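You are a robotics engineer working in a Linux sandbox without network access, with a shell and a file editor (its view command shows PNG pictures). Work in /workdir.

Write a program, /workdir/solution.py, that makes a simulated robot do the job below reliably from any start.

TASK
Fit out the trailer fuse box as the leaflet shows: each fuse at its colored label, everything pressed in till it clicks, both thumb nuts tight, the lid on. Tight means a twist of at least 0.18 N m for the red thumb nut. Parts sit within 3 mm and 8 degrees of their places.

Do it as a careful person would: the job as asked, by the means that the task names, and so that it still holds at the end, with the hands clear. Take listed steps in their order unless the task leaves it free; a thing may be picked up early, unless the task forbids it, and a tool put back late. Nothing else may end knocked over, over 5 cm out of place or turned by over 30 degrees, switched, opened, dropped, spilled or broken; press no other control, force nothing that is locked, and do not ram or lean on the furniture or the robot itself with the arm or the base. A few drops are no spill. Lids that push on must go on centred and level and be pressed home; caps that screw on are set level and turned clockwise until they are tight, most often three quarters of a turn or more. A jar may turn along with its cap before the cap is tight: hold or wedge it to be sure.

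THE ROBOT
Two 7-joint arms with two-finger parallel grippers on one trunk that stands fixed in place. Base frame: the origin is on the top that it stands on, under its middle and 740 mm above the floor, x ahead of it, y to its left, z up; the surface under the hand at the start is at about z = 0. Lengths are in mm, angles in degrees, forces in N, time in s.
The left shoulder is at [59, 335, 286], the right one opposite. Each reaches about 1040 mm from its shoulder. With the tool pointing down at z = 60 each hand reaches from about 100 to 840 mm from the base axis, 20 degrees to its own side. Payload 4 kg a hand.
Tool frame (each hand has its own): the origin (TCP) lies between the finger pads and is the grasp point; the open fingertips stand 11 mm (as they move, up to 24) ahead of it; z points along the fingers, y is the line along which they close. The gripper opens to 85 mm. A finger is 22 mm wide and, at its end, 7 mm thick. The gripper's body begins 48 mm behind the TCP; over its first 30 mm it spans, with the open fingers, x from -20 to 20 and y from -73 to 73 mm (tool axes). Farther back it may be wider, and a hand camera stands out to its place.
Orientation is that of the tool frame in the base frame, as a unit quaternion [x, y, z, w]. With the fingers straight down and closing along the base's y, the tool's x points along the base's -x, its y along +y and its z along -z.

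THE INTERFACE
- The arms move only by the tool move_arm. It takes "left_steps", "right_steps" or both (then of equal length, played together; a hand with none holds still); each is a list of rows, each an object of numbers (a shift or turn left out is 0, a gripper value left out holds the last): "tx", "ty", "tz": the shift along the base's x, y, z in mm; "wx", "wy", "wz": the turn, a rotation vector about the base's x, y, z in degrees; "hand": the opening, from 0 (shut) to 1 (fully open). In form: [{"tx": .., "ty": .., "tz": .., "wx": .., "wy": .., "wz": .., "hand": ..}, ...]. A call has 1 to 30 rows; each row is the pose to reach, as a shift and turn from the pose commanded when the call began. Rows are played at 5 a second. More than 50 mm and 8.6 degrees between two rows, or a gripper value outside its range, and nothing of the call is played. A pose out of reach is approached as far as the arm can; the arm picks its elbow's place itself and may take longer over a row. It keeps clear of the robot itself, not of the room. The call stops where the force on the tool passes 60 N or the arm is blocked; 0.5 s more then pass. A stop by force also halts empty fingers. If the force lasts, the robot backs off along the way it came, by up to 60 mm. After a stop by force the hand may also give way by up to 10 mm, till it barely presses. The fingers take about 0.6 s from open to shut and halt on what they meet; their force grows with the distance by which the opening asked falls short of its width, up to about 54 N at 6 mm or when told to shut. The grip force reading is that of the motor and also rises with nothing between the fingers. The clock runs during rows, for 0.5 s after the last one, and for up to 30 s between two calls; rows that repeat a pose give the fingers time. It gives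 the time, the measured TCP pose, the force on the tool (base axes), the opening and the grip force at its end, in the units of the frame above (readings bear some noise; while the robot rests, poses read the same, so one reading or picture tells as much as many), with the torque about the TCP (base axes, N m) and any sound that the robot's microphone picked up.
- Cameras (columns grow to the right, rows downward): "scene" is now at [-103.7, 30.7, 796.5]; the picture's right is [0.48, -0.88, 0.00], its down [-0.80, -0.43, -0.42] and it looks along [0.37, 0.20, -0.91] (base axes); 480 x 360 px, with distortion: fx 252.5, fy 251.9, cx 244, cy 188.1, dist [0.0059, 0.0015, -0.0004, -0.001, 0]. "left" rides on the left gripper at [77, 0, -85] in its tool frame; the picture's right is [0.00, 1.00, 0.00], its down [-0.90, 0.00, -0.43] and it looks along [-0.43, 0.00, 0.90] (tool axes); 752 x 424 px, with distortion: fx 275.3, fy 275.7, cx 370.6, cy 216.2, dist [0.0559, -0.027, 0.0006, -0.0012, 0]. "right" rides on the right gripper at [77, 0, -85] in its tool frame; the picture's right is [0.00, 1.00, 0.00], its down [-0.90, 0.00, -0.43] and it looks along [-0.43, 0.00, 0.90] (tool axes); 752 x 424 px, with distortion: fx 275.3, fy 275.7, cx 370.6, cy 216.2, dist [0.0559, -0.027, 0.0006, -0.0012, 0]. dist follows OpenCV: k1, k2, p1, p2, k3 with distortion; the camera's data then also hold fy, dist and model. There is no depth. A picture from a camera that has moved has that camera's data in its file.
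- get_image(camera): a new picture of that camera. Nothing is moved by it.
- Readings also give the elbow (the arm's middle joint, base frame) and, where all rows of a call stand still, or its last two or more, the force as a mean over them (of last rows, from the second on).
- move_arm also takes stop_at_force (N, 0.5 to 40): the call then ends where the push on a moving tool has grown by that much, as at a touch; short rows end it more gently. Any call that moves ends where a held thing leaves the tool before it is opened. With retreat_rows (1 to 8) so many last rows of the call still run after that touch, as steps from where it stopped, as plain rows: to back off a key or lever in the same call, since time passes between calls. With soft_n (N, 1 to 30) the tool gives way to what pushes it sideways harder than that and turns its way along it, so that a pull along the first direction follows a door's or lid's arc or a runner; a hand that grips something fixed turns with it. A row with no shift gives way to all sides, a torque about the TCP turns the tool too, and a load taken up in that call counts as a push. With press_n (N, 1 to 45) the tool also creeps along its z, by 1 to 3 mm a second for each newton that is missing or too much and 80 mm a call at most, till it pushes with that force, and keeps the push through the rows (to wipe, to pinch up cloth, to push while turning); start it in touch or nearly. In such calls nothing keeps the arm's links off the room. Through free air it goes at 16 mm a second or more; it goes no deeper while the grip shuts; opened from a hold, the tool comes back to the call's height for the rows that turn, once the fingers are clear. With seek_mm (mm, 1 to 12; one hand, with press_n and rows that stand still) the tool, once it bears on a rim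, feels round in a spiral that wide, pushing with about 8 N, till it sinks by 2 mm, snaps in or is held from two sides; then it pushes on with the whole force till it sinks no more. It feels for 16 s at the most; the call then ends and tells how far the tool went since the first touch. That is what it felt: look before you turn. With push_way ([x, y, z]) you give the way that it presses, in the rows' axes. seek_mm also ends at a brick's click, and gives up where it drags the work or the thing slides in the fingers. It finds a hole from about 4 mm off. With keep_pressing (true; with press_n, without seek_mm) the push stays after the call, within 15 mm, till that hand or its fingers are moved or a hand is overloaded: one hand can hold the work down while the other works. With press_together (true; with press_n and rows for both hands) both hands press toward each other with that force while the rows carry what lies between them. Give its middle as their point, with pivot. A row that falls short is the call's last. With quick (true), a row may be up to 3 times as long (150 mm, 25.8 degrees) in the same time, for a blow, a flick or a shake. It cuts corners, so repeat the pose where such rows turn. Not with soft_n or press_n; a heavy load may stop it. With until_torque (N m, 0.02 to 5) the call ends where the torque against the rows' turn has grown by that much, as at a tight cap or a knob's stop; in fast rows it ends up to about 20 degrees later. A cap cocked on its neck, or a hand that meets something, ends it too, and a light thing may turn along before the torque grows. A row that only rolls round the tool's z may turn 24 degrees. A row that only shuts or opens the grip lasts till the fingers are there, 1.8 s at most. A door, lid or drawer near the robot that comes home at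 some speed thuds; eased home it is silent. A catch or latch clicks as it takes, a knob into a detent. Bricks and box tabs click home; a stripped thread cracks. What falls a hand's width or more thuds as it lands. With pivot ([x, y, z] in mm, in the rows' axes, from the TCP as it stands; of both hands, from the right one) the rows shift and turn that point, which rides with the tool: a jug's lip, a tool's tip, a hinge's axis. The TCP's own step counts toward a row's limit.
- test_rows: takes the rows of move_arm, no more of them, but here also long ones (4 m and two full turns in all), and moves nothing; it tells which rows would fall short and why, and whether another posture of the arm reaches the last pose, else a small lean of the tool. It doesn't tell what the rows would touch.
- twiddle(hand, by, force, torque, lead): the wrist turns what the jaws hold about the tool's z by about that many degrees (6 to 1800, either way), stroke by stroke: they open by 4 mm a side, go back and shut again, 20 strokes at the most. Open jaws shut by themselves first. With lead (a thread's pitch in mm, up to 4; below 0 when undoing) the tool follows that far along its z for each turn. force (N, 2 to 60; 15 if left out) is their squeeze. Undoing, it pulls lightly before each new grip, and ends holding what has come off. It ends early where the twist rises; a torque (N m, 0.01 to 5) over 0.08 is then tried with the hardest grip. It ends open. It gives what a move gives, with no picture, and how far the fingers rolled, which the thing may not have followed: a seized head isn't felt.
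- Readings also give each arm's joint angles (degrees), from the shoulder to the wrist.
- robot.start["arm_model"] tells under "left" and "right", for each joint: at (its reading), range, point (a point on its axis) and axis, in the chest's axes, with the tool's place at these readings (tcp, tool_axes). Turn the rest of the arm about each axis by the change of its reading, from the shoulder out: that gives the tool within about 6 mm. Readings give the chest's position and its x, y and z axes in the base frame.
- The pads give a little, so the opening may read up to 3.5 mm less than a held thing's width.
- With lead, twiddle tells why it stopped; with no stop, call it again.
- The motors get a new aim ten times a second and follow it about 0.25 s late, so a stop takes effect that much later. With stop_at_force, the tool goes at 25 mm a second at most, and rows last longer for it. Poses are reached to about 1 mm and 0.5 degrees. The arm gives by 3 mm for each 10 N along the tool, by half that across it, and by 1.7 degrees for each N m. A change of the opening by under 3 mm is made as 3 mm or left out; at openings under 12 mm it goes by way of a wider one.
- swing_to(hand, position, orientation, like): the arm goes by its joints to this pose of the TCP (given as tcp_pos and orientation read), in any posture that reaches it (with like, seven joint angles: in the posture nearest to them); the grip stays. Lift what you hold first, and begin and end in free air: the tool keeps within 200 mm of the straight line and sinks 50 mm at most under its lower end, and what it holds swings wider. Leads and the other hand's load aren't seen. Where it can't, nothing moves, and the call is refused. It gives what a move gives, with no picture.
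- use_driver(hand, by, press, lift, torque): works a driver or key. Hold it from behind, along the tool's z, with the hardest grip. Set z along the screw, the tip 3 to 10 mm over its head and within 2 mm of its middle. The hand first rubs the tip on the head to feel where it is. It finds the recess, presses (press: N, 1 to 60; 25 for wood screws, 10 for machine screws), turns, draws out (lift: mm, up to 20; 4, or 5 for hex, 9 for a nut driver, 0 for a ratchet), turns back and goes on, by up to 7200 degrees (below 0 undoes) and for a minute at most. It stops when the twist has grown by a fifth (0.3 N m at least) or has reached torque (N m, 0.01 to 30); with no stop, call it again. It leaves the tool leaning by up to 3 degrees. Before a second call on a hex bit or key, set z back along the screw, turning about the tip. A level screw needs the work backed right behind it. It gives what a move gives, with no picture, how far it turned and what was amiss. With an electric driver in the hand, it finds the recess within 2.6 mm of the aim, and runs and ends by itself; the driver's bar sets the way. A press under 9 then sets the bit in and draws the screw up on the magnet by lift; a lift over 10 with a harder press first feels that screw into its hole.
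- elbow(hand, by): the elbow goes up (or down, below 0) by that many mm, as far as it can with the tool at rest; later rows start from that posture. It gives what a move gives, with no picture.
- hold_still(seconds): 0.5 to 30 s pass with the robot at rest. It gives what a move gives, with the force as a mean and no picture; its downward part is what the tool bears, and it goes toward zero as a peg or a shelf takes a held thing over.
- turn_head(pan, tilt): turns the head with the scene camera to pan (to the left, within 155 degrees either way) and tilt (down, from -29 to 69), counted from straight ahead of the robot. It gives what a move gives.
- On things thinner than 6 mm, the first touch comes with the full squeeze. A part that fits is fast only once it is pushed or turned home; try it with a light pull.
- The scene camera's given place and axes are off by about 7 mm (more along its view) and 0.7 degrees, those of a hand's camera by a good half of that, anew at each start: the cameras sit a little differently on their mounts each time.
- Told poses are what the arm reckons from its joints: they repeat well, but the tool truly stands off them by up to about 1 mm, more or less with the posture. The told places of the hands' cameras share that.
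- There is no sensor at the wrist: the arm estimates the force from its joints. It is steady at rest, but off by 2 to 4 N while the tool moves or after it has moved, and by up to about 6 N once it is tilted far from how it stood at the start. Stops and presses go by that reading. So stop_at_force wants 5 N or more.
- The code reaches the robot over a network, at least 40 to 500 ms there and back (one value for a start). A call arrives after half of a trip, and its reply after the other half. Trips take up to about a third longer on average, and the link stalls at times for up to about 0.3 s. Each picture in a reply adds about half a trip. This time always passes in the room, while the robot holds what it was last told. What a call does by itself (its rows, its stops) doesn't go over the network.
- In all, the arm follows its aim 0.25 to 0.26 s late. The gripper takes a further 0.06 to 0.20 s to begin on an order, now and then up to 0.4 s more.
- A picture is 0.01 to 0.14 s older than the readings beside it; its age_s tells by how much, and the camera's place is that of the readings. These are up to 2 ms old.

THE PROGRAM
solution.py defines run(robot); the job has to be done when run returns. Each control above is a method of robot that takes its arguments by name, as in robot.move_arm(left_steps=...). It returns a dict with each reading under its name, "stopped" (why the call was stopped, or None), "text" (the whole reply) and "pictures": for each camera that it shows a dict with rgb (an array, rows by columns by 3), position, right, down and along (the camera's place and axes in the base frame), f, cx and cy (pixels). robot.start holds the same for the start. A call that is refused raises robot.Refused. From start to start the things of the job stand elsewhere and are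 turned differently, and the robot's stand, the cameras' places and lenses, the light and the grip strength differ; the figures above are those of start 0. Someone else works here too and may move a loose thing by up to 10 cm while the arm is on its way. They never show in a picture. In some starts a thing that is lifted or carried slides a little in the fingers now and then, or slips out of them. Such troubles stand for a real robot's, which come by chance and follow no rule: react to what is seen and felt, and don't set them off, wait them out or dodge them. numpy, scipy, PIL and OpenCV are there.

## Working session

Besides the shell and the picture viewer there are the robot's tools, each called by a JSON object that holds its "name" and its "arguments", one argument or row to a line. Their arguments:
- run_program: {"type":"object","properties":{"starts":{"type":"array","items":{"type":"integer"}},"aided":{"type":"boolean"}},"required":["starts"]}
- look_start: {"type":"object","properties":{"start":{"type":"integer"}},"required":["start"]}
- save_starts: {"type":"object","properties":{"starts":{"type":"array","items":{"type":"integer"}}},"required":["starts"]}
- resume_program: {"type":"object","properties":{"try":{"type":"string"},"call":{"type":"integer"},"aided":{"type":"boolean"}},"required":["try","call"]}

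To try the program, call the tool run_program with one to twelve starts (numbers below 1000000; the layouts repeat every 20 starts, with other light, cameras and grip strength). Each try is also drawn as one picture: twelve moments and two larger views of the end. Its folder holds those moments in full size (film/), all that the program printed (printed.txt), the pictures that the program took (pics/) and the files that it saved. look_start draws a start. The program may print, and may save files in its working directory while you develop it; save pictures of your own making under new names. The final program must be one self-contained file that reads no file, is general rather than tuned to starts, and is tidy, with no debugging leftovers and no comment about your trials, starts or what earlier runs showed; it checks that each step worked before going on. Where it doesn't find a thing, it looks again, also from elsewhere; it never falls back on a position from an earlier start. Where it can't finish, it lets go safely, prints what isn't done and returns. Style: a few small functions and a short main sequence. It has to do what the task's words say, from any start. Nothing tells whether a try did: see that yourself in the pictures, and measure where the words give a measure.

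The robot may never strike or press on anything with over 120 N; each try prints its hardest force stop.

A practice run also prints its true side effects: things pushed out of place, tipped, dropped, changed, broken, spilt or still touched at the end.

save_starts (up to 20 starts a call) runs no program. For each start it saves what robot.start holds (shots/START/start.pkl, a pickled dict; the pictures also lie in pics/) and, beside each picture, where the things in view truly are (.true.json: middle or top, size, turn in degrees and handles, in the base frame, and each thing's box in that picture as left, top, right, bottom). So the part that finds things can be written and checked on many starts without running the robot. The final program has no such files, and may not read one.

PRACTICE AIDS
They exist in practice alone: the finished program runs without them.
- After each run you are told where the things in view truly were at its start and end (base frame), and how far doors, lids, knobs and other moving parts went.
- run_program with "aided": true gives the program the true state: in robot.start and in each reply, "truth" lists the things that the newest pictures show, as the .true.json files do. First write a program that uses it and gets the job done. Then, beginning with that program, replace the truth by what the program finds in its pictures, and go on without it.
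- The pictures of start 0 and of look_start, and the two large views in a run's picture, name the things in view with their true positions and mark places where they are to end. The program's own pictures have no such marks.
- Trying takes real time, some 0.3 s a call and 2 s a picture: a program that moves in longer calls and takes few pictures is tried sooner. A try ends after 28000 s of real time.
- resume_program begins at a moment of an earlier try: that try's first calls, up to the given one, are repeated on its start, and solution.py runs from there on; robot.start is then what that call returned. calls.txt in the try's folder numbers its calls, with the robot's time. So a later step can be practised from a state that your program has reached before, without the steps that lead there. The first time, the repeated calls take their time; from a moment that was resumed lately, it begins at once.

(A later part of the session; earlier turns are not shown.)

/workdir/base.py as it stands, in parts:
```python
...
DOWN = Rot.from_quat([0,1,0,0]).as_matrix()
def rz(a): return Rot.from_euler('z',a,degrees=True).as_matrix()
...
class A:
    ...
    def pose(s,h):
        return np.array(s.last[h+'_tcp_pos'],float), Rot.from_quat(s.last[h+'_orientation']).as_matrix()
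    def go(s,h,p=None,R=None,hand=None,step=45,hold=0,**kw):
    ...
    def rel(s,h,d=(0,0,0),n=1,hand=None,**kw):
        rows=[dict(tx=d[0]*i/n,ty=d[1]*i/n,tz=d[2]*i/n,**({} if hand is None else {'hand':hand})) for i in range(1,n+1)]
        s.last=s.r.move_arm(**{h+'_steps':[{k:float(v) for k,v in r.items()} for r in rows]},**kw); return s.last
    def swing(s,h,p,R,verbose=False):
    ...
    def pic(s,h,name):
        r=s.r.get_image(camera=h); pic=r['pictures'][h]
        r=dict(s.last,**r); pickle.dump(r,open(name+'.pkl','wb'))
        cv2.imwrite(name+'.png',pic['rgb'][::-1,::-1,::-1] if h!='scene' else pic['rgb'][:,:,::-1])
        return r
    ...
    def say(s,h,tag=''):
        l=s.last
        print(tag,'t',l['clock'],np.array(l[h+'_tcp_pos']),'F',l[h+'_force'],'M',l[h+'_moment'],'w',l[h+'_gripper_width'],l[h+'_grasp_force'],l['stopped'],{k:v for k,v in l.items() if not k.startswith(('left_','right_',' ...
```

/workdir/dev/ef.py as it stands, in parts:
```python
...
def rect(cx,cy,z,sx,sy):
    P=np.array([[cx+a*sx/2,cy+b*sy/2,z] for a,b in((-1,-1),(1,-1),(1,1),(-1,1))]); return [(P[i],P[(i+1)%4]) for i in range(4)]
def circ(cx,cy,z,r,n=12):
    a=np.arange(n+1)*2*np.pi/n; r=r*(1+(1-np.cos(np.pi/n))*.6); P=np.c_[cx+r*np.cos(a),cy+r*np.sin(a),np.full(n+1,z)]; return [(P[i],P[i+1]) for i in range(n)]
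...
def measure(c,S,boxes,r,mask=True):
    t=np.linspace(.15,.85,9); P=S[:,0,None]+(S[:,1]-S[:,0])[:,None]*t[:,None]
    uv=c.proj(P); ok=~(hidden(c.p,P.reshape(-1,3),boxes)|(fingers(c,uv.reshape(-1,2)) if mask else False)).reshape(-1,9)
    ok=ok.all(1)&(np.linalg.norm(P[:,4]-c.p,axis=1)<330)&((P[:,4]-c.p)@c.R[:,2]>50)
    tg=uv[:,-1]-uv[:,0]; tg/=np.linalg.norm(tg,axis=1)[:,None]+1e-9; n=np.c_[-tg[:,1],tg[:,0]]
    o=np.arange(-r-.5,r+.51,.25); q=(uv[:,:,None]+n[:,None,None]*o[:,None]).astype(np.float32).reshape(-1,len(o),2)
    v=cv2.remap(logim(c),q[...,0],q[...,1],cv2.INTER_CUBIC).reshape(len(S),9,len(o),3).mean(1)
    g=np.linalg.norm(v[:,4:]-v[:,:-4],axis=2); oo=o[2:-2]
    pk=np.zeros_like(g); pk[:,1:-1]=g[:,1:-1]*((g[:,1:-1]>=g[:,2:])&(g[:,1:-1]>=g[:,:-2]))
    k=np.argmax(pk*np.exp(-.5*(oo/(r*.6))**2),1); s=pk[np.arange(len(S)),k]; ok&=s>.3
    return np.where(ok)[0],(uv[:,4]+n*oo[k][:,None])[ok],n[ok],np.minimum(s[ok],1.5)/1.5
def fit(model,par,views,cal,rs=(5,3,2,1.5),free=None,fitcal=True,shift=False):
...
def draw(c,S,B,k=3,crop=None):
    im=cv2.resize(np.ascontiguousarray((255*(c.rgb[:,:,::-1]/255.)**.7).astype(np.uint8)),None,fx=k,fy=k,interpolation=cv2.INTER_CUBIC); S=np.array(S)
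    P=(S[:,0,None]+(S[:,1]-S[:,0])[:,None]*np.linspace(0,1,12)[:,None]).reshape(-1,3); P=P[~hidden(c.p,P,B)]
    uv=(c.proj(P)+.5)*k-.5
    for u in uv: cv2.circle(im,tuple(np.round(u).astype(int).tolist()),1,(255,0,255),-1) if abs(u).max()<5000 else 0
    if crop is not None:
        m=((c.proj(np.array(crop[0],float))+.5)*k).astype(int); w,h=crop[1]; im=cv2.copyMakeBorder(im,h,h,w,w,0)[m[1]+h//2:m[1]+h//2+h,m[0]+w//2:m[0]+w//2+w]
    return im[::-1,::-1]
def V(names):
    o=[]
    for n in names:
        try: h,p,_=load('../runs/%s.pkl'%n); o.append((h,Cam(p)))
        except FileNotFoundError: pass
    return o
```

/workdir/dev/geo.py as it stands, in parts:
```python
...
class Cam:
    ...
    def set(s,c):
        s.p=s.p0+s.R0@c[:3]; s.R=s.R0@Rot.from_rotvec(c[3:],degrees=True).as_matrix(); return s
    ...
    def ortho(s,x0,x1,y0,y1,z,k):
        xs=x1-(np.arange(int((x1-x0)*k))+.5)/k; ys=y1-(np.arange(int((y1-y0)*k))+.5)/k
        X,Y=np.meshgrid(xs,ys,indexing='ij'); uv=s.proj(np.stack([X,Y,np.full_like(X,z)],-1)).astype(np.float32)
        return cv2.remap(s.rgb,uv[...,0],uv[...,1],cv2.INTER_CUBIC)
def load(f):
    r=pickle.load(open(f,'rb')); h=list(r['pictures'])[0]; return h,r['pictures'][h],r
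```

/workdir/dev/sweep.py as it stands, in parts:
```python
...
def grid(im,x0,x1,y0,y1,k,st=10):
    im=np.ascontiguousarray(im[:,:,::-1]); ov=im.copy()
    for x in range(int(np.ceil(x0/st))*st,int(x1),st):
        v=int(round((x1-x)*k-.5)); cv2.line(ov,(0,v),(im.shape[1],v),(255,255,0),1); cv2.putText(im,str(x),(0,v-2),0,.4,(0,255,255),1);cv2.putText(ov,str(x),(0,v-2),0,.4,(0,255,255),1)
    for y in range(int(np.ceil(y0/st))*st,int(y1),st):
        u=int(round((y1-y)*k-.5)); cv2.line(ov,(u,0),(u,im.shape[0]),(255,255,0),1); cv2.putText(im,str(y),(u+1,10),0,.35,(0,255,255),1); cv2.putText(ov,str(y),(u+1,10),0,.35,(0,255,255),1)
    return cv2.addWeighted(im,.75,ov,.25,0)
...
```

View /workdir/tmp/a.png

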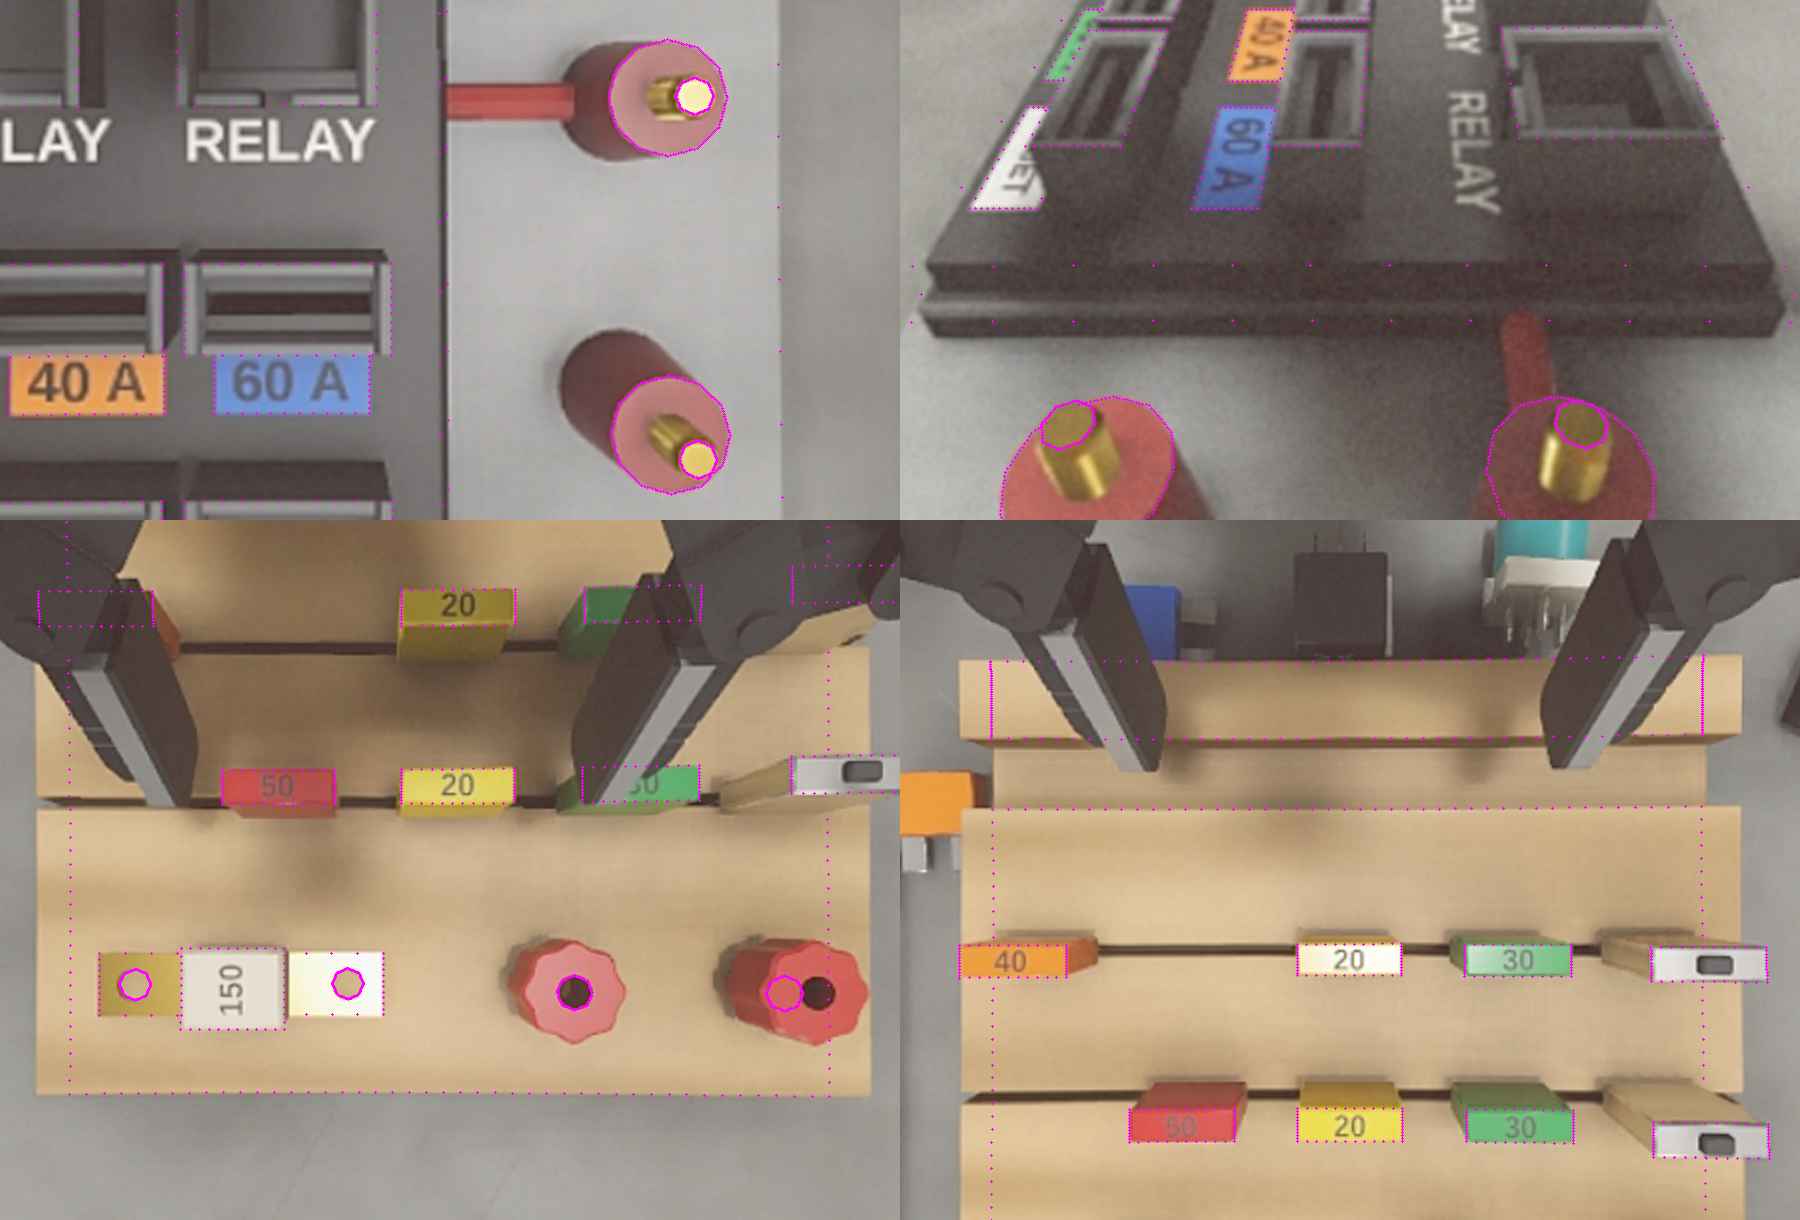

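```bash
cd /workdir/dev
cat > parts0.py <<'E'
from ef import *
import sweep
cal=pickle.load(open('cal2.pkl','rb'))
vs=V(['003_start0/parts','006_start0/rack5','006_start0/rack6','006_start0/box9'])
for h,c in vs: c.set(cal[h])
g=lambda c,*a: sweep.grid((255*(c.ortho(*a)/255.)**.6).astype(np.uint8),*a[:4],a[5],5)
r1=np.hstack([g(vs[0][1],392,447,-95,-45,28,12),g(vs[1][1],392,447,-155,-105,22,12),g(vs[2][1],392,447,-35,15,9,12)])
def crop(c,P,k=6,w=600,h=420): return draw(c,[(np.zeros(3),np.zeros(3))],[],k,(P,(w,h)))
v2=V(['006_start0/rack4','005_start0/part1','005_start0/part2'])
for h,c in v2: c.set(cal[h])
r2=np.hstack([crop(vs[3][1],[398,166,14],5),crop(v2[1][1],[423,-130,14],6),crop(v2[2][1],[423,-130,14],6)])
cv2.imwrite('../tmp/a.png',np.vstack([r1,r2]))
E
python3 parts0.py
```

```text
(no output)
```

View /workdir/tmp/a.png

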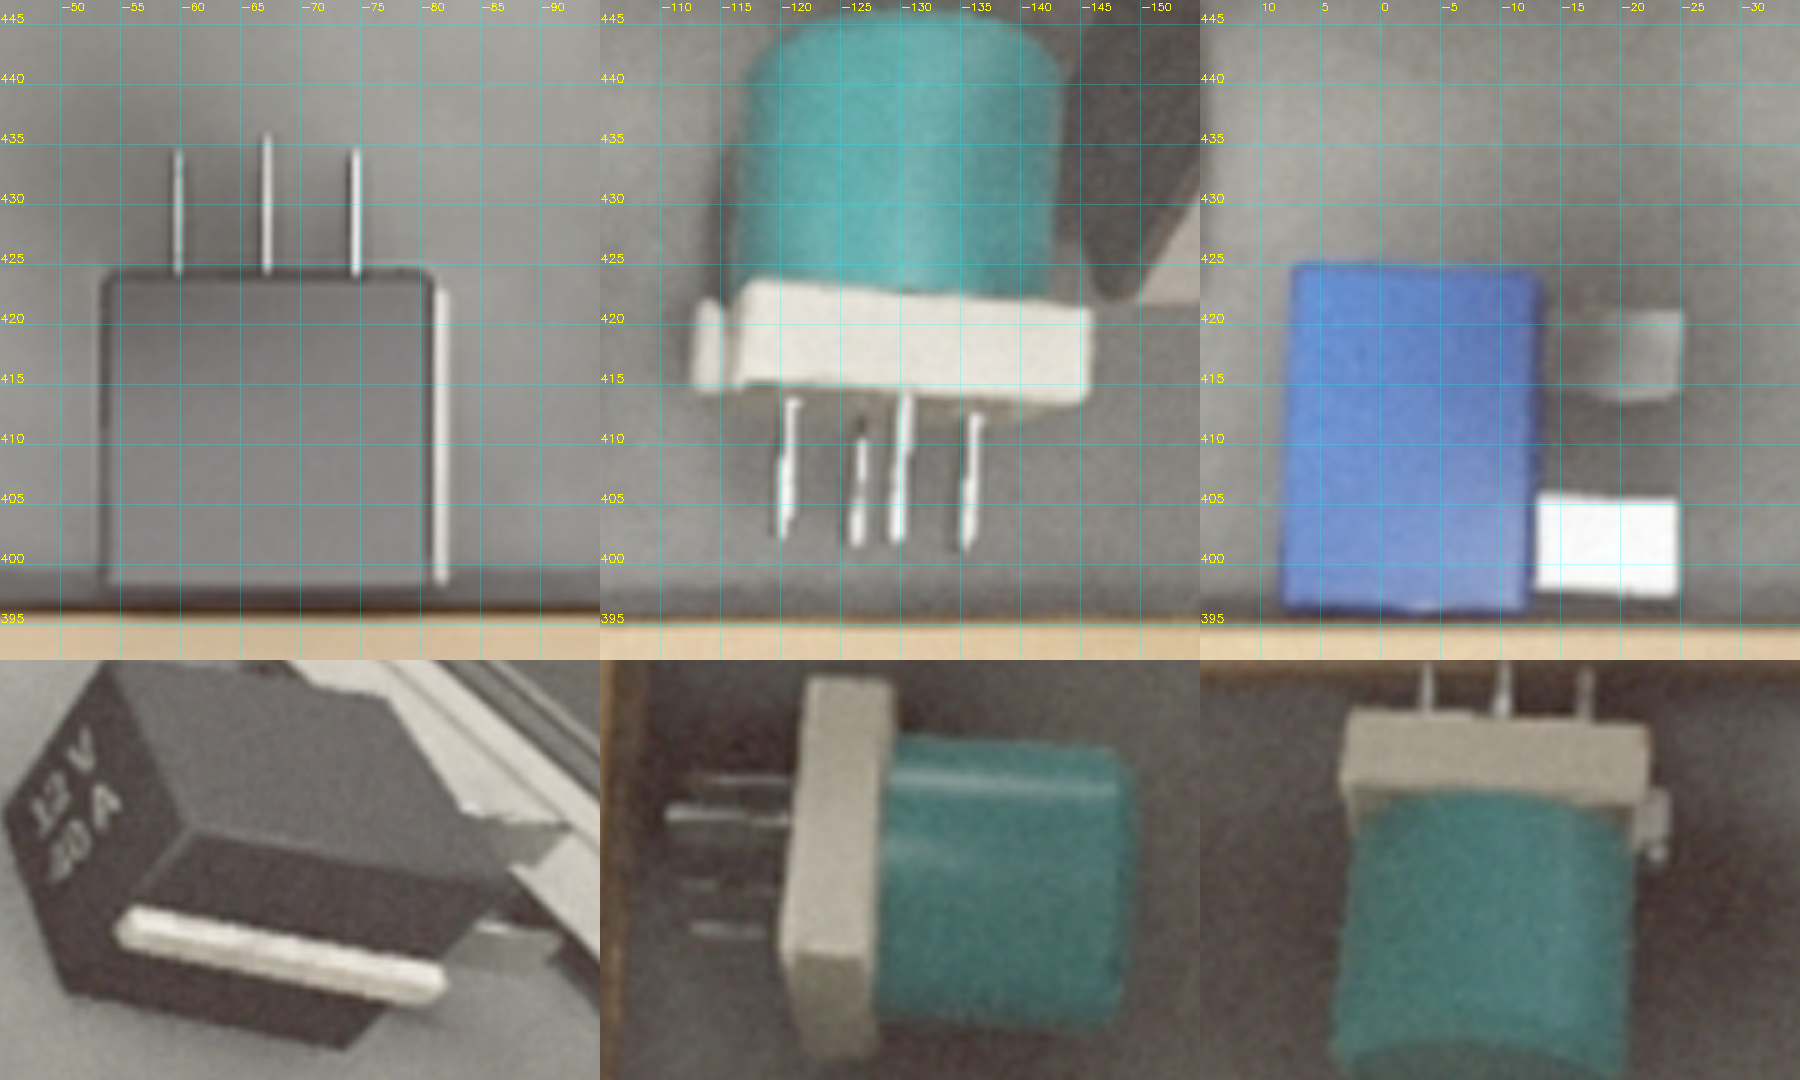

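```bash
cd /workdir/dev
cat > lid0.py <<'E'
from ef import *
import sweep
cal=pickle.load(open('cal2.pkl','rb'))
vs=V(['003_start0/lid']+['006_start0/lid%d'%i for i in range(4)])
for h,c in vs: c.set(cal[h])
g=lambda c,*a: sweep.grid((255*(c.ortho(*a)/255.)**.8).astype(np.uint8),*a[:4],a[5],20)
r1=np.hstack([g(vs[i][1],80,380,440,740,63,2) for i in (0,1,3)])
ms=V(['006_start0/mast0','006_start0/mast1','006_start0/mast2'])
for h,c in ms: c.set(cal[h])
S=[e for z in range(0,801,100) for e in circ(0,0,z,50,4)]
r2=np.hstack([cv2.resize(np.ascontiguousarray(draw(c,S,[],1)),(600,338)) for h,c in ms])
cv2.imwrite('../tmp/a.png',np.vstack([r1,r2]))
E
python3 lid0.py
```

```text
(no output)
```

View /workdir/tmp/a.png

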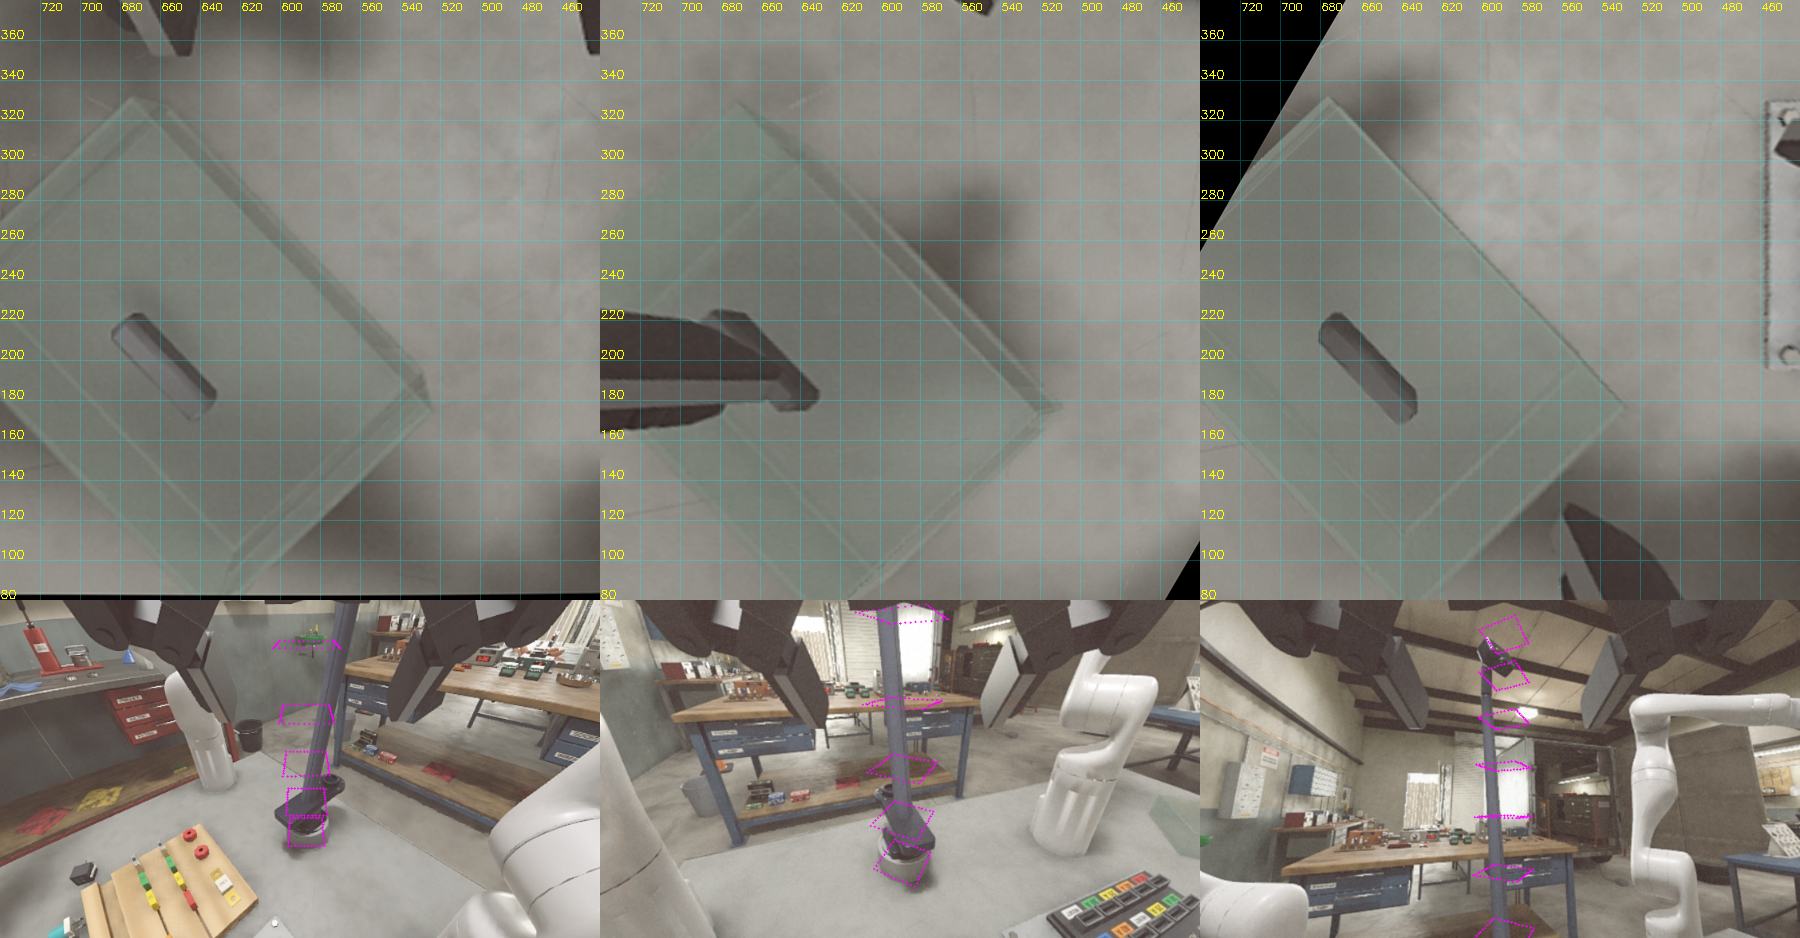

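```bash
cd /workdir/dev; cat > fitlid.py <<'E'
from ef import *
import ef
vs=V(['003_start0/lid']+['006_start0/lid%d'%i for i in range(4)])
cal=pickle.load(open('cal2.pkl','rb'))
p=dict(x=198,y=660,a=46,l=223,w=155,z=63,hl=60,hw=12,hz=77,bl=223,bw=155)
def m(p):
    R=Rot.from_euler('z',p['a'],degrees=True).as_matrix(); t=np.array([p['x'],p['y'],0])
    S=rect(0,0,p['z'],p['l'],p['w'])+rect(0,0,0,p['bl'],p['bw'])
    S=[(a+(b-a)*i/4,a+(b-a)*(i+1)/4) for a,b in S for i in range(4)]+rect(0,0,p['hz'],p['hl'],p['hw'])*3
    return np.array(S)@R.T+t,[]
src=open('ef.py').read().replace('s>.3','s>.06').replace('np.minimum(s[ok],1.5)/1.5','np.minimum(s[ok],.3)/.3').replace('<330','<500'); exec(src)
p,cal=fit(m,p,vs,cal,rs=(8,6,4,3,2,1.5),fitcal=False); print(p)
S,B=m(p)
cv2.imwrite('../tmp/a.png',np.hstack([draw(vs[i][1],S,B,2,([198,660,40],(900,760))) for i in (3,4)]))
E
python3 fitlid.py
cd ..; cat >> base.py <<'E'
    def fine(s,h,p,R):
        for i in range(2):
            s.go(h,p,R)
            if np.linalg.norm(s.pose(h)[0]-p)<.3: break
E
cat > explore.py <<'E'
def run(robot):
    import sys; sys.stdout=open('log.txt','w',buffering=1)
    a=A(robot); h='right'
    a.swing('left',[300,560,300],rz(60)@DOWN)
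    R=rz(-90)@DOWN
    a.go(h,[305,-70,120],R,hand=.3); a.pic(h,'f0'); a.fine(h,[304.8,-69.6,56],R); a.say(h,'at')
    a.go(h,hand=0,hold=1); a.say(h,'grip'); a.pic(h,'f1')
    a.rel(h,(0,0,60),3); a.say(h,'lift'); a.pic(h,'f2')
    a.go(h,[243.8,310.4,116]); a.fine(h,[243.8,310.4,95],R); a.pic(h,'f3'); a.say(h,'over')
    a.rel(h,(0,0,-45),9,stop_at_force=6); a.say(h,'down'); print(a.last['text']); a.pic(h,'f4')
    for f in(10,20,30,40):
        a.rel(h,(0,0,0),4,press_n=f); a.say(h,'press%d'%f); print(a.last['text'].split('head pan')[1])
    a.pic(h,'f5'); a.go(h,hand=.25,hold=1); a.say(h,'open'); a.rel(h,(0,0,70),3); a.pic(h,'f6')
    # second: off by 2 mm across and 2 along
    a.go(h,[305,-116,126],R,hand=.3); a.fine(h,[304.8,-115.6,56],R); a.go(h,hand=0,hold=1); a.rel(h,(0,0,60),3)
    a.go(h,[243.8+2,350.4+2,116]); a.fine(h,[243.8+2,350.4+2,95],R)
    a.rel(h,(0,0,-45),9,stop_at_force=6); a.say(h,'down'); a.pic(h,'g4')
    for f in(10,20,30):
        a.rel(h,(0,0,0),4,press_n=f); a.say(h,'press%d'%f)
    a.pic(h,'g5'); a.go(h,hand=.25,hold=1); a.say(h,'open'); a.rel(h,(0,0,70),3); r=a.pic(h,'g6')
    # main fuse
    a.go(h,[207,-10,126],R,hand=.5); a.fine(h,[206.8,-9.6,46],R); a.go(h,hand=0.15,hold=1); a.say(h,'main'); a.rel(h,(0,0,60),3); a.pic(h,'m0')
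    R=DOWN
    a.go(h,[249.8,120.5,110],R); a.fine(h,[249.8,120.5,72],R); a.pic(h,'m1')
    a.rel(h,(0,0,-30),6,stop_at_force=6); a.say(h,'down'); a.pic(h,'m2')
    a.go(h,hand=.4,hold=1); a.rel(h,(0,0,70),3); a.pic(h,'m3')
    a.go(h,[207,-100,126],R,hand=.55); a.fine(h,[206.8,-99.6,48],R); a.go(h,hand=0.2,hold=1); a.say(h,'nut'); a.rel(h,(0,0,60),3); a.pic(h,'n0')
    a.go(h,[280.7,120.5,110],R); a.fine(h,[280.7,120.5,74],R); a.pic(h,'n1')
    a.rel(h,(0,0,-30),6,stop_at_force=6); a.say(h,'down'); a.pic(h,'n2')
    for i in range(2):
        a.last=robot.twiddle(hand=h,by=1800,torque=.25,lead=1.25); a.say(h,'tw'); print(a.last['text'].split('head pan')[1]); a.pic(h,'n3%d'%i)
    a.rel(h,(0,0,70),3); r=a.pic(h,'n4')
    for t in r['truth']: print(t)
E
cat base.py explore.py > solution.py
```

```text
n 168 med 0.196
{'x': 198.39, 'y': 656.57, 'a': 43.78, 'l': 222.65, 'w': 157.78, 'z': 57.27, 'hl': 60.45, 'hw': 8.45, 'hz': 73.85, 'bl': 223.19, 'bw': 158.05}
```

View /workdir/tmp/a.png

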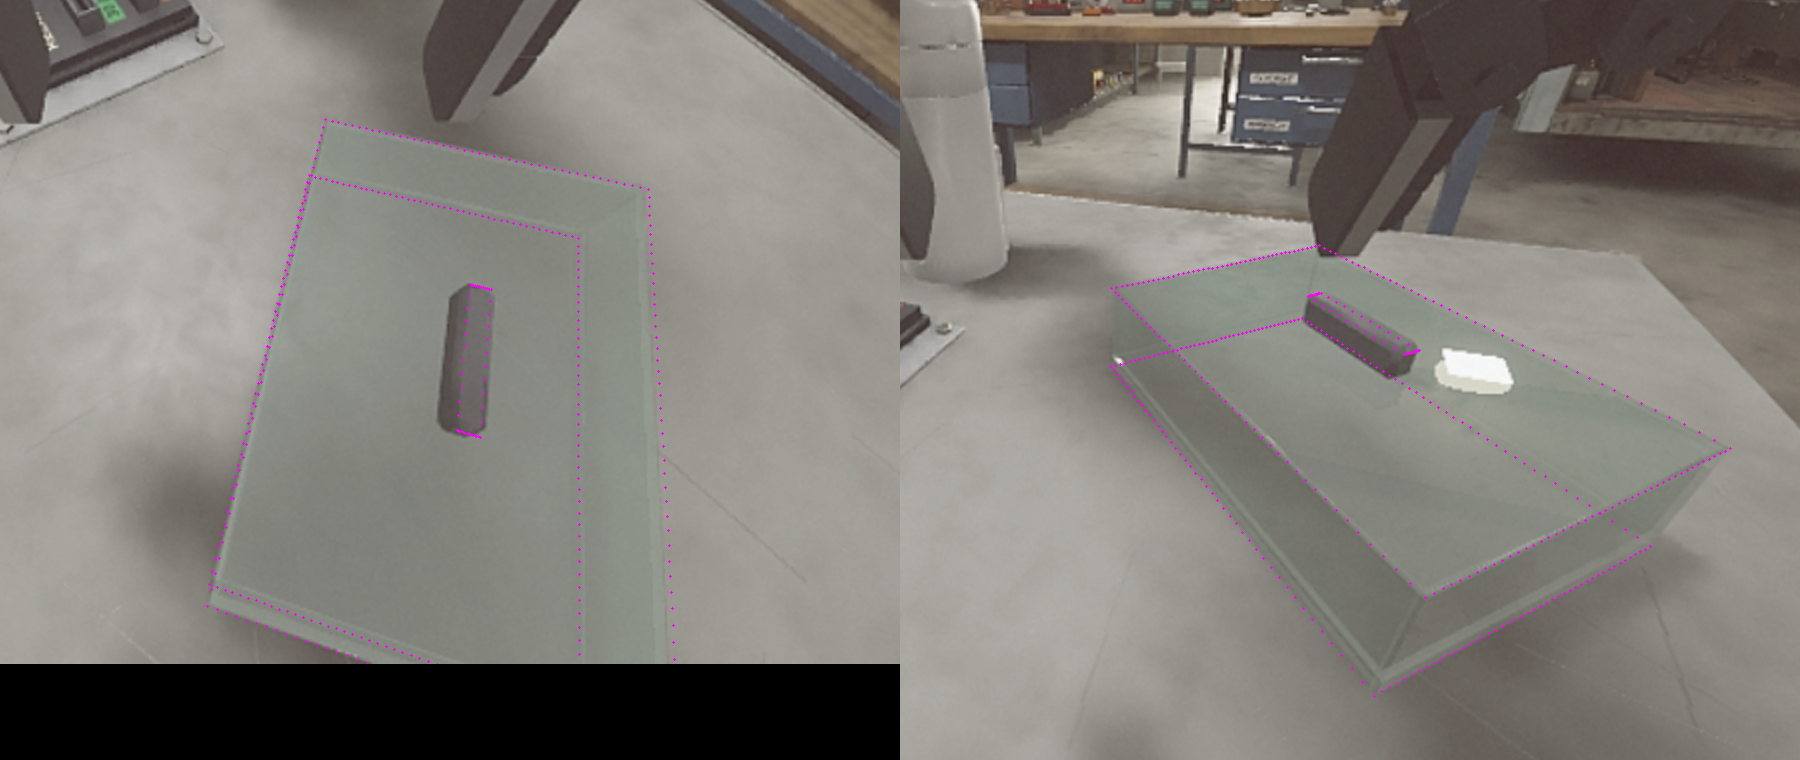

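{"name": "run_program", "arguments": {
  "starts": [0],
  "aided": true
}}

```text
start 0: the program ran to its end; ended at 235 s after 72 calls; force stops 0; side effects: none; picture: runs/007_start0/film.png
truly, at the start (base frame, mm): main fuse middle [207.0, -10.0, 29.0], turned 0.0 degrees; green blade fuse middle [260.0, -116.0, 27.0], turned -90.0 degrees; yellow blade fuse middle [305.0, -70.0, 27.0], turned -90.0 degrees; circuit breaker middle [305.0, -162.0, 32.0], turned -90.0 degrees; orange blade fuse middle [347.0, 69.0, 5.0], turned 92.0 degrees; blue blade fuse middle [410.0, -9.0, 5.0], turned 178.0 degrees; red blade fuse middle [260.0, -24.0, 27.0], turned -90.0 degrees; orange blade fuse middle [305.0, 22.0, 27.0], turned -90.0 degrees; yellow blade fuse middle [260.0, -70.0, 27.0], turned -90.0 degrees; green blade fuse middle [305.0, -116.0, 27.0], turned -90.0 degrees; circuit breaker middle [260.0, -162.0, 32.0], turned -90.0 degrees; plug-in relay middle [385.0, -240.0, 14.0], turned -127.0 degrees; turn signal flasher middle [423.0, -130.0, 14.0], turned -4.0 degrees; plug-in relay middle [417.0, -69.0, 14.0], turned -15.0 degrees; plug-in relay middle [398.0, 166.0, 14.0], turned -31.0 degrees; red thumb nut middle [207.0, -100.0, 32.0], turned -90.0 degrees
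truly, at the end (base frame, mm): main fuse middle [249.0, 121.0, 37.0], turned 90.0 degrees; green blade fuse middle [260.0, -116.0, 27.0], turned -90.0 degrees; yellow blade fuse middle [244.0, 311.0, 43.0], turned -90.0 degrees; circuit breaker middle [305.0, -162.0, 32.0], turned -90.0 degrees; orange blade fuse middle [347.0, 69.0, 5.0], turned 92.0 degrees; blue blade fuse middle [410.0, -9.0, 5.0], turned 178.0 degrees; red blade fuse middle [260.0, -24.0, 27.0], turned -90.0 degrees; orange blade fuse middle [305.0, 22.0, 27.0], turned -90.0 degrees; yellow blade fuse middle [260.0, -70.0, 27.0], turned -90.0 degrees; green blade fuse middle [244.0, 351.0, 43.0], turned -90.0 degrees; circuit breaker middle [260.0, -162.0, 32.0], turned -90.0 degrees; plug-in relay middle [385.0, -240.0, 14.0], turned -127.0 degrees; turn signal flasher middle [423.0, -130.0, 14.0], turned -4.0 degrees; plug-in relay middle [417.0, -69.0, 14.0], turned -15.0 degrees; plug-in relay middle [398.0, 166.0, 14.0], turned -31.0 degrees; red thumb nut middle [281.0, 120.0, 43.0], turned 52.0 degrees
```

```bash
cd /workdir; R=$(ls -d runs/* | tail -1); echo $R; grep -v -E "^(left|right|chest|clock)" $R/log.txt | cut -c1-400 | grep -v "'tilt': 9"
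```

```text
runs/007_start0
at t 10.4 [305.4 -69.3  56.1] F [-0.3, 0.2, 0.6] M [-0.19, -0.21, 0.2] w 26.1 0.2 None {}
grip t 12.0 [305.3 -69.3  56.1] F [-0.4, 0.1, 0.6] M [-0.18, -0.21, 0.2] w 9.0 53.2 None {}
lift t 13.8 [305.5 -69.3 116.9] F [-0.6, -1.0, -1.3] M [0.05, -0.25, 0.3] w 9.0 53.5 None {}
over t 18.8 [243.5 310.6  93.7] F [0.0, 0.2, -0.3] M [-0.19, -0.05, 0.08] w 9.0 53.9 None {}
down t 21.1 [244.  311.4  77.2] F [1.6, 2.7, -0.1] M [-0.25, 0.05, 0.1] w 9.0 53.9 stopped in row 5 (right hand): the force on the tool changed by as much as was asked; the commanded pose now lies on the row's line, as far along as the tool got {}
head pan, tilt: [28.6, 65.0]
stopped in row 5 (right hand): the force on the tool changed by as much as was asked; the commanded pose now lies on the row's line, as far along as the tool got
press10 t 23.1 [244.3 311.7  75.3] F [0.8, 0.1, 8.1] M [-0.28, 0.09, 0.16] w 9.0 53.1 None {}
, tilt: [28.6, 65.0]
press20 t 24.7 [244.4 312.   73.9] F [-0.5, -4.8, 19.2] M [-0.43, 0.12, 0.16] w 9.0 53.6 None {}
, tilt: [28.6, 65.0]
press30 t 26.3 [244.2 312.1  73.2] F [-2.2, -12.1, 31.5] M [-0.6, 0.13, 0.17] w 9.0 54.0 None {}
, tilt: [28.6, 65.0]
press40 t 28.0 [244.2 311.8  72.9] F [-3.8, -16.8, 39.7] M [-0.62, 0.18, 0.14] w 9.0 53.5 None {}
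, tilt: [28.6, 65.0]
open t 30.4 [244.2 311.7  72.9] F [0.6, 0.0, 1.8] M [-0.23, 0.02, 0.17] w 21.4 0.1 None {}
down t 46.9 [244.9 353.2  74.7] F [0.3, 1.1, 3.1] M [-0.3, -0.06, 0.19] w 9.0 54.0 stopped in row 6 (right hand): the force on the tool changed by as much as was asked; the commanded pose now lies on the row's line, as far along as the tool got {}
press10 t 49.0 [244.9 352.5  74.2] F [-1.6, -3.2, 10.3] M [-0.44, 0.02, 0.2] w 9.0 53.3 None {}
press20 t 50.6 [244.9 352.4  74.1] F [-2.8, -7.8, 19.4] M [-0.49, 0.03, 0.17] w 9.0 53.8 None {}
press30 t 52.2 [244.8 351.7  73.4] F [-4.7, -12.5, 28.2] M [-0.38, 0.0, 0.13] w 9.4 53.7 None {}
open t 54.5 [244.8 351.6  73.2] F [0.2, 1.5, 2.7] M [-0.39, -0.17, 0.19] w 21.4 0.1 None {}
main t 63.1 [206.7  -9.4  46.6] F [1.5, -0.4, 0.3] M [-0.17, 0.02, -0.08] w 21.8 43.4 None {}
down t 72.4 [250.5 120.6  54.5] F [0.4, 0.5, 1.4] M [-0.21, -0.12, 0.1] w 21.8 43.4 stopped in row 6 (right hand): the force on the tool changed by as much as was asked; the commanded pose now lies on the row's line, as far along as the tool got {}
nut t 82.0 [206.1 -99.5  48.3] F [1.4, -0.7, 1.0] M [0.07, 0.09, 0.09] w 26.9 47.6 None {}
down t 89.9 [280.  120.3  65.6] F [1.4, 1.4, 2.2] M [-0.34, 0.05, 0.15] w 26.9 47.8 stopped in row 3 (right hand): the force on the tool changed by as much as was asked; the commanded pose now lies on the row's line, as far along as the tool got {}
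tw t 152.2 [281.4 120.4  66.6] F [0.7, 1.3, 0.5] M [-0.31, 0.17, -0.02] w 41.0 0.1 None {'fingers rolled': 851.0, 'strokes': 6}
, tilt: [28.6, 65.0]
fingers rolled: 851.0
strokes: 6
tw t 232.6 [281.4 120.2  66.5] F [-0.3, 1.4, -1.6] M [-0.37, -0.31, 0.07] w 40.6 0.0 None {'fingers rolled': 772.0, 'strokes': 8}
, tilt: [28.6, 65.0]
fingers rolled: 772.0
strokes: 8
{'name': 'main fuse', 'centre': [249.0, 121.0, 37.0], 'size': [22.0, 82.0, 13.0], 'yaw': 90.0, 'tilt': 0, 'foot_top_z': [30.0, 43.0]}
{'name': 'green blade fuse', 'centre': [260.0, -116.0, 27.0], 'size': [29.0, 9.0, 33.0], 'yaw': -90.0, 'tilt': 0, 'foot_top_z': [10.0, 43.0]}
{'name': 'yellow blade fuse', 'centre': [244.0, 311.0, 43.0], 'size': [29.0, 9.0, 33.0], 'yaw': -90.0, 'tilt': 0, 'foot_top_z': [27.0, 60.0]}
{'name': 'circuit breaker', 'centre': [305.0, -162.0, 32.0], 'size': [29.0, 9.0, 43.0], 'yaw': -90.0, 'tilt': 0, 'foot_top_z': [10.0, 53.0]}
{'name': 'red blade fuse', 'centre': [260.0, -24.0, 27.0], 'size': [29.0, 9.0, 33.0], 'yaw': -90.0, 'tilt': 0, 'foot_top_z': [10.0, 43.0]}
{'name': 'orange blade fuse', 'centre': [305.0, 22.0, 27.0], 'size': [29.0, 9.0, 33.0], 'yaw': -90.0, 'tilt': 0, 'foot_top_z': [10.0, 43.0]}
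{'name': 'yellow blade fuse', 'centre': [260.0, -70.0, 27.0], 'size': [29.0, 9.0, 33.0], 'yaw': -90.0, 'tilt': 0, 'foot_top_z': [10.0, 43.0]}
{'name': 'green blade fuse', 'centre': [244.0, 351.0, 43.0], 'size': [29.0, 9.0, 33.0], 'yaw': -90.0, 'tilt': 1, 'foot_top_z': [27.0, 60.0]}
{'name': 'circuit breaker', 'centre': [260.0, -162.0, 32.0], 'size': [29.0, 9.0, 43.0], 'yaw': -90.0, 'tilt': 0, 'foot_top_z': [10.0, 53.0]}
{'name': 'red thumb nut', 'centre': [281.0, 120.0, 43.0], 'size': [27.0, 27.0, 19.0], 'yaw': 52.0, 'tilt': 0, 'foot_top_z': [34.0, 53.0]}
```

```bash
cd /workdir; R=runs/007_start0; grep -i -n -E "sound|click|heard" $R/log.txt $R/calls.txt | head; python3 - <<'E'
import cv2,numpy as np
R='runs/007_start0/'
ims=[]
for n in 'f3 f4 f5 f6 g6 m1 m3 n1 n2 n30 n31 n4'.split():
    im=cv2.imread(R+n+'.png')[110:330,250:510]; im=(255*(im/255.)**.7).astype(np.uint8); im=cv2.resize(im,None,fx=1.8,fy=1.8,interpolation=cv2.INTER_CUBIC); cv2.putText(im,n,(5,20),0,.7,(0,255,255),2); ims.append(im)
cv2.imwrite('tmp/a.png',np.vstack([np.hstack(ims[i:i+4]) for i in(0,4,8)]))
E
sed -n 1,200p $R/calls.txt | awk '{print $1,$2,$4}' | tr '\n' ';'
```

```text
1 4.7 swing_to;2 7.8 move_arm;3 8.0 get_image;4 9.3 move_arm;5 10.4 move_arm;6 12.0 move_arm;7 12.3 get_image;8 13.8 move_arm;9 14.1 get_image;10 16.8 move_arm;11 17.8 move_arm;12 18.8 move_arm;13 19.1 get_image;14 21.1 move_arm;15 21.4 get_image;16 23.1 move_arm;17 24.7 move_arm;18 26.3 move_arm;19 28.0 move_arm;20 28.3 get_image;21 30.4 move_arm;22 31.8 move_arm;23 32.1 get_image;24 35.2 move_arm;25 36.5 move_arm;26 37.4 move_arm;27 39.0 move_arm;28 40.5 move_arm;29 43.7 move_arm;30 44.9 move_arm;31 46.9 move_arm;32 47.3 get_image;33 49.0 move_arm;34 50.6 move_arm;35 52.2 move_arm;36 52.5 get_image;37 54.5 move_arm;38 55.9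 move_arm;39 56.1 get_image;40 59.3 move_arm;41 60.5 move_arm;42 61.5 move_arm;43 63.1 move_arm;44 64.5 move_arm;45 64.8 get_image;46 67.9 move_arm;47 69.0 move_arm;48 70.0 move_arm;49 70.3 get_image;50 72.4 move_arm;51 72.7 get_image;52 74.4 move_arm;53 75.8 move_arm;54 76.1 get_image;55 78.3 move_arm;56 79.5 move_arm;57 80.5 move_arm;58 82.0 move_arm;59 83.4 move_arm;60 83.7 get_image;61 86.0 move_arm;62 87.1 move_arm;63 88.1 move_arm;64 88.3 get_image;65 89.9 move_arm;66 90.2 get_image;67 152.2 twiddle;68 152.4 get_image;69 232.6 twiddle;70 232.9 get_image;71 234.4 move_arm;72 234.7 get_image;
```

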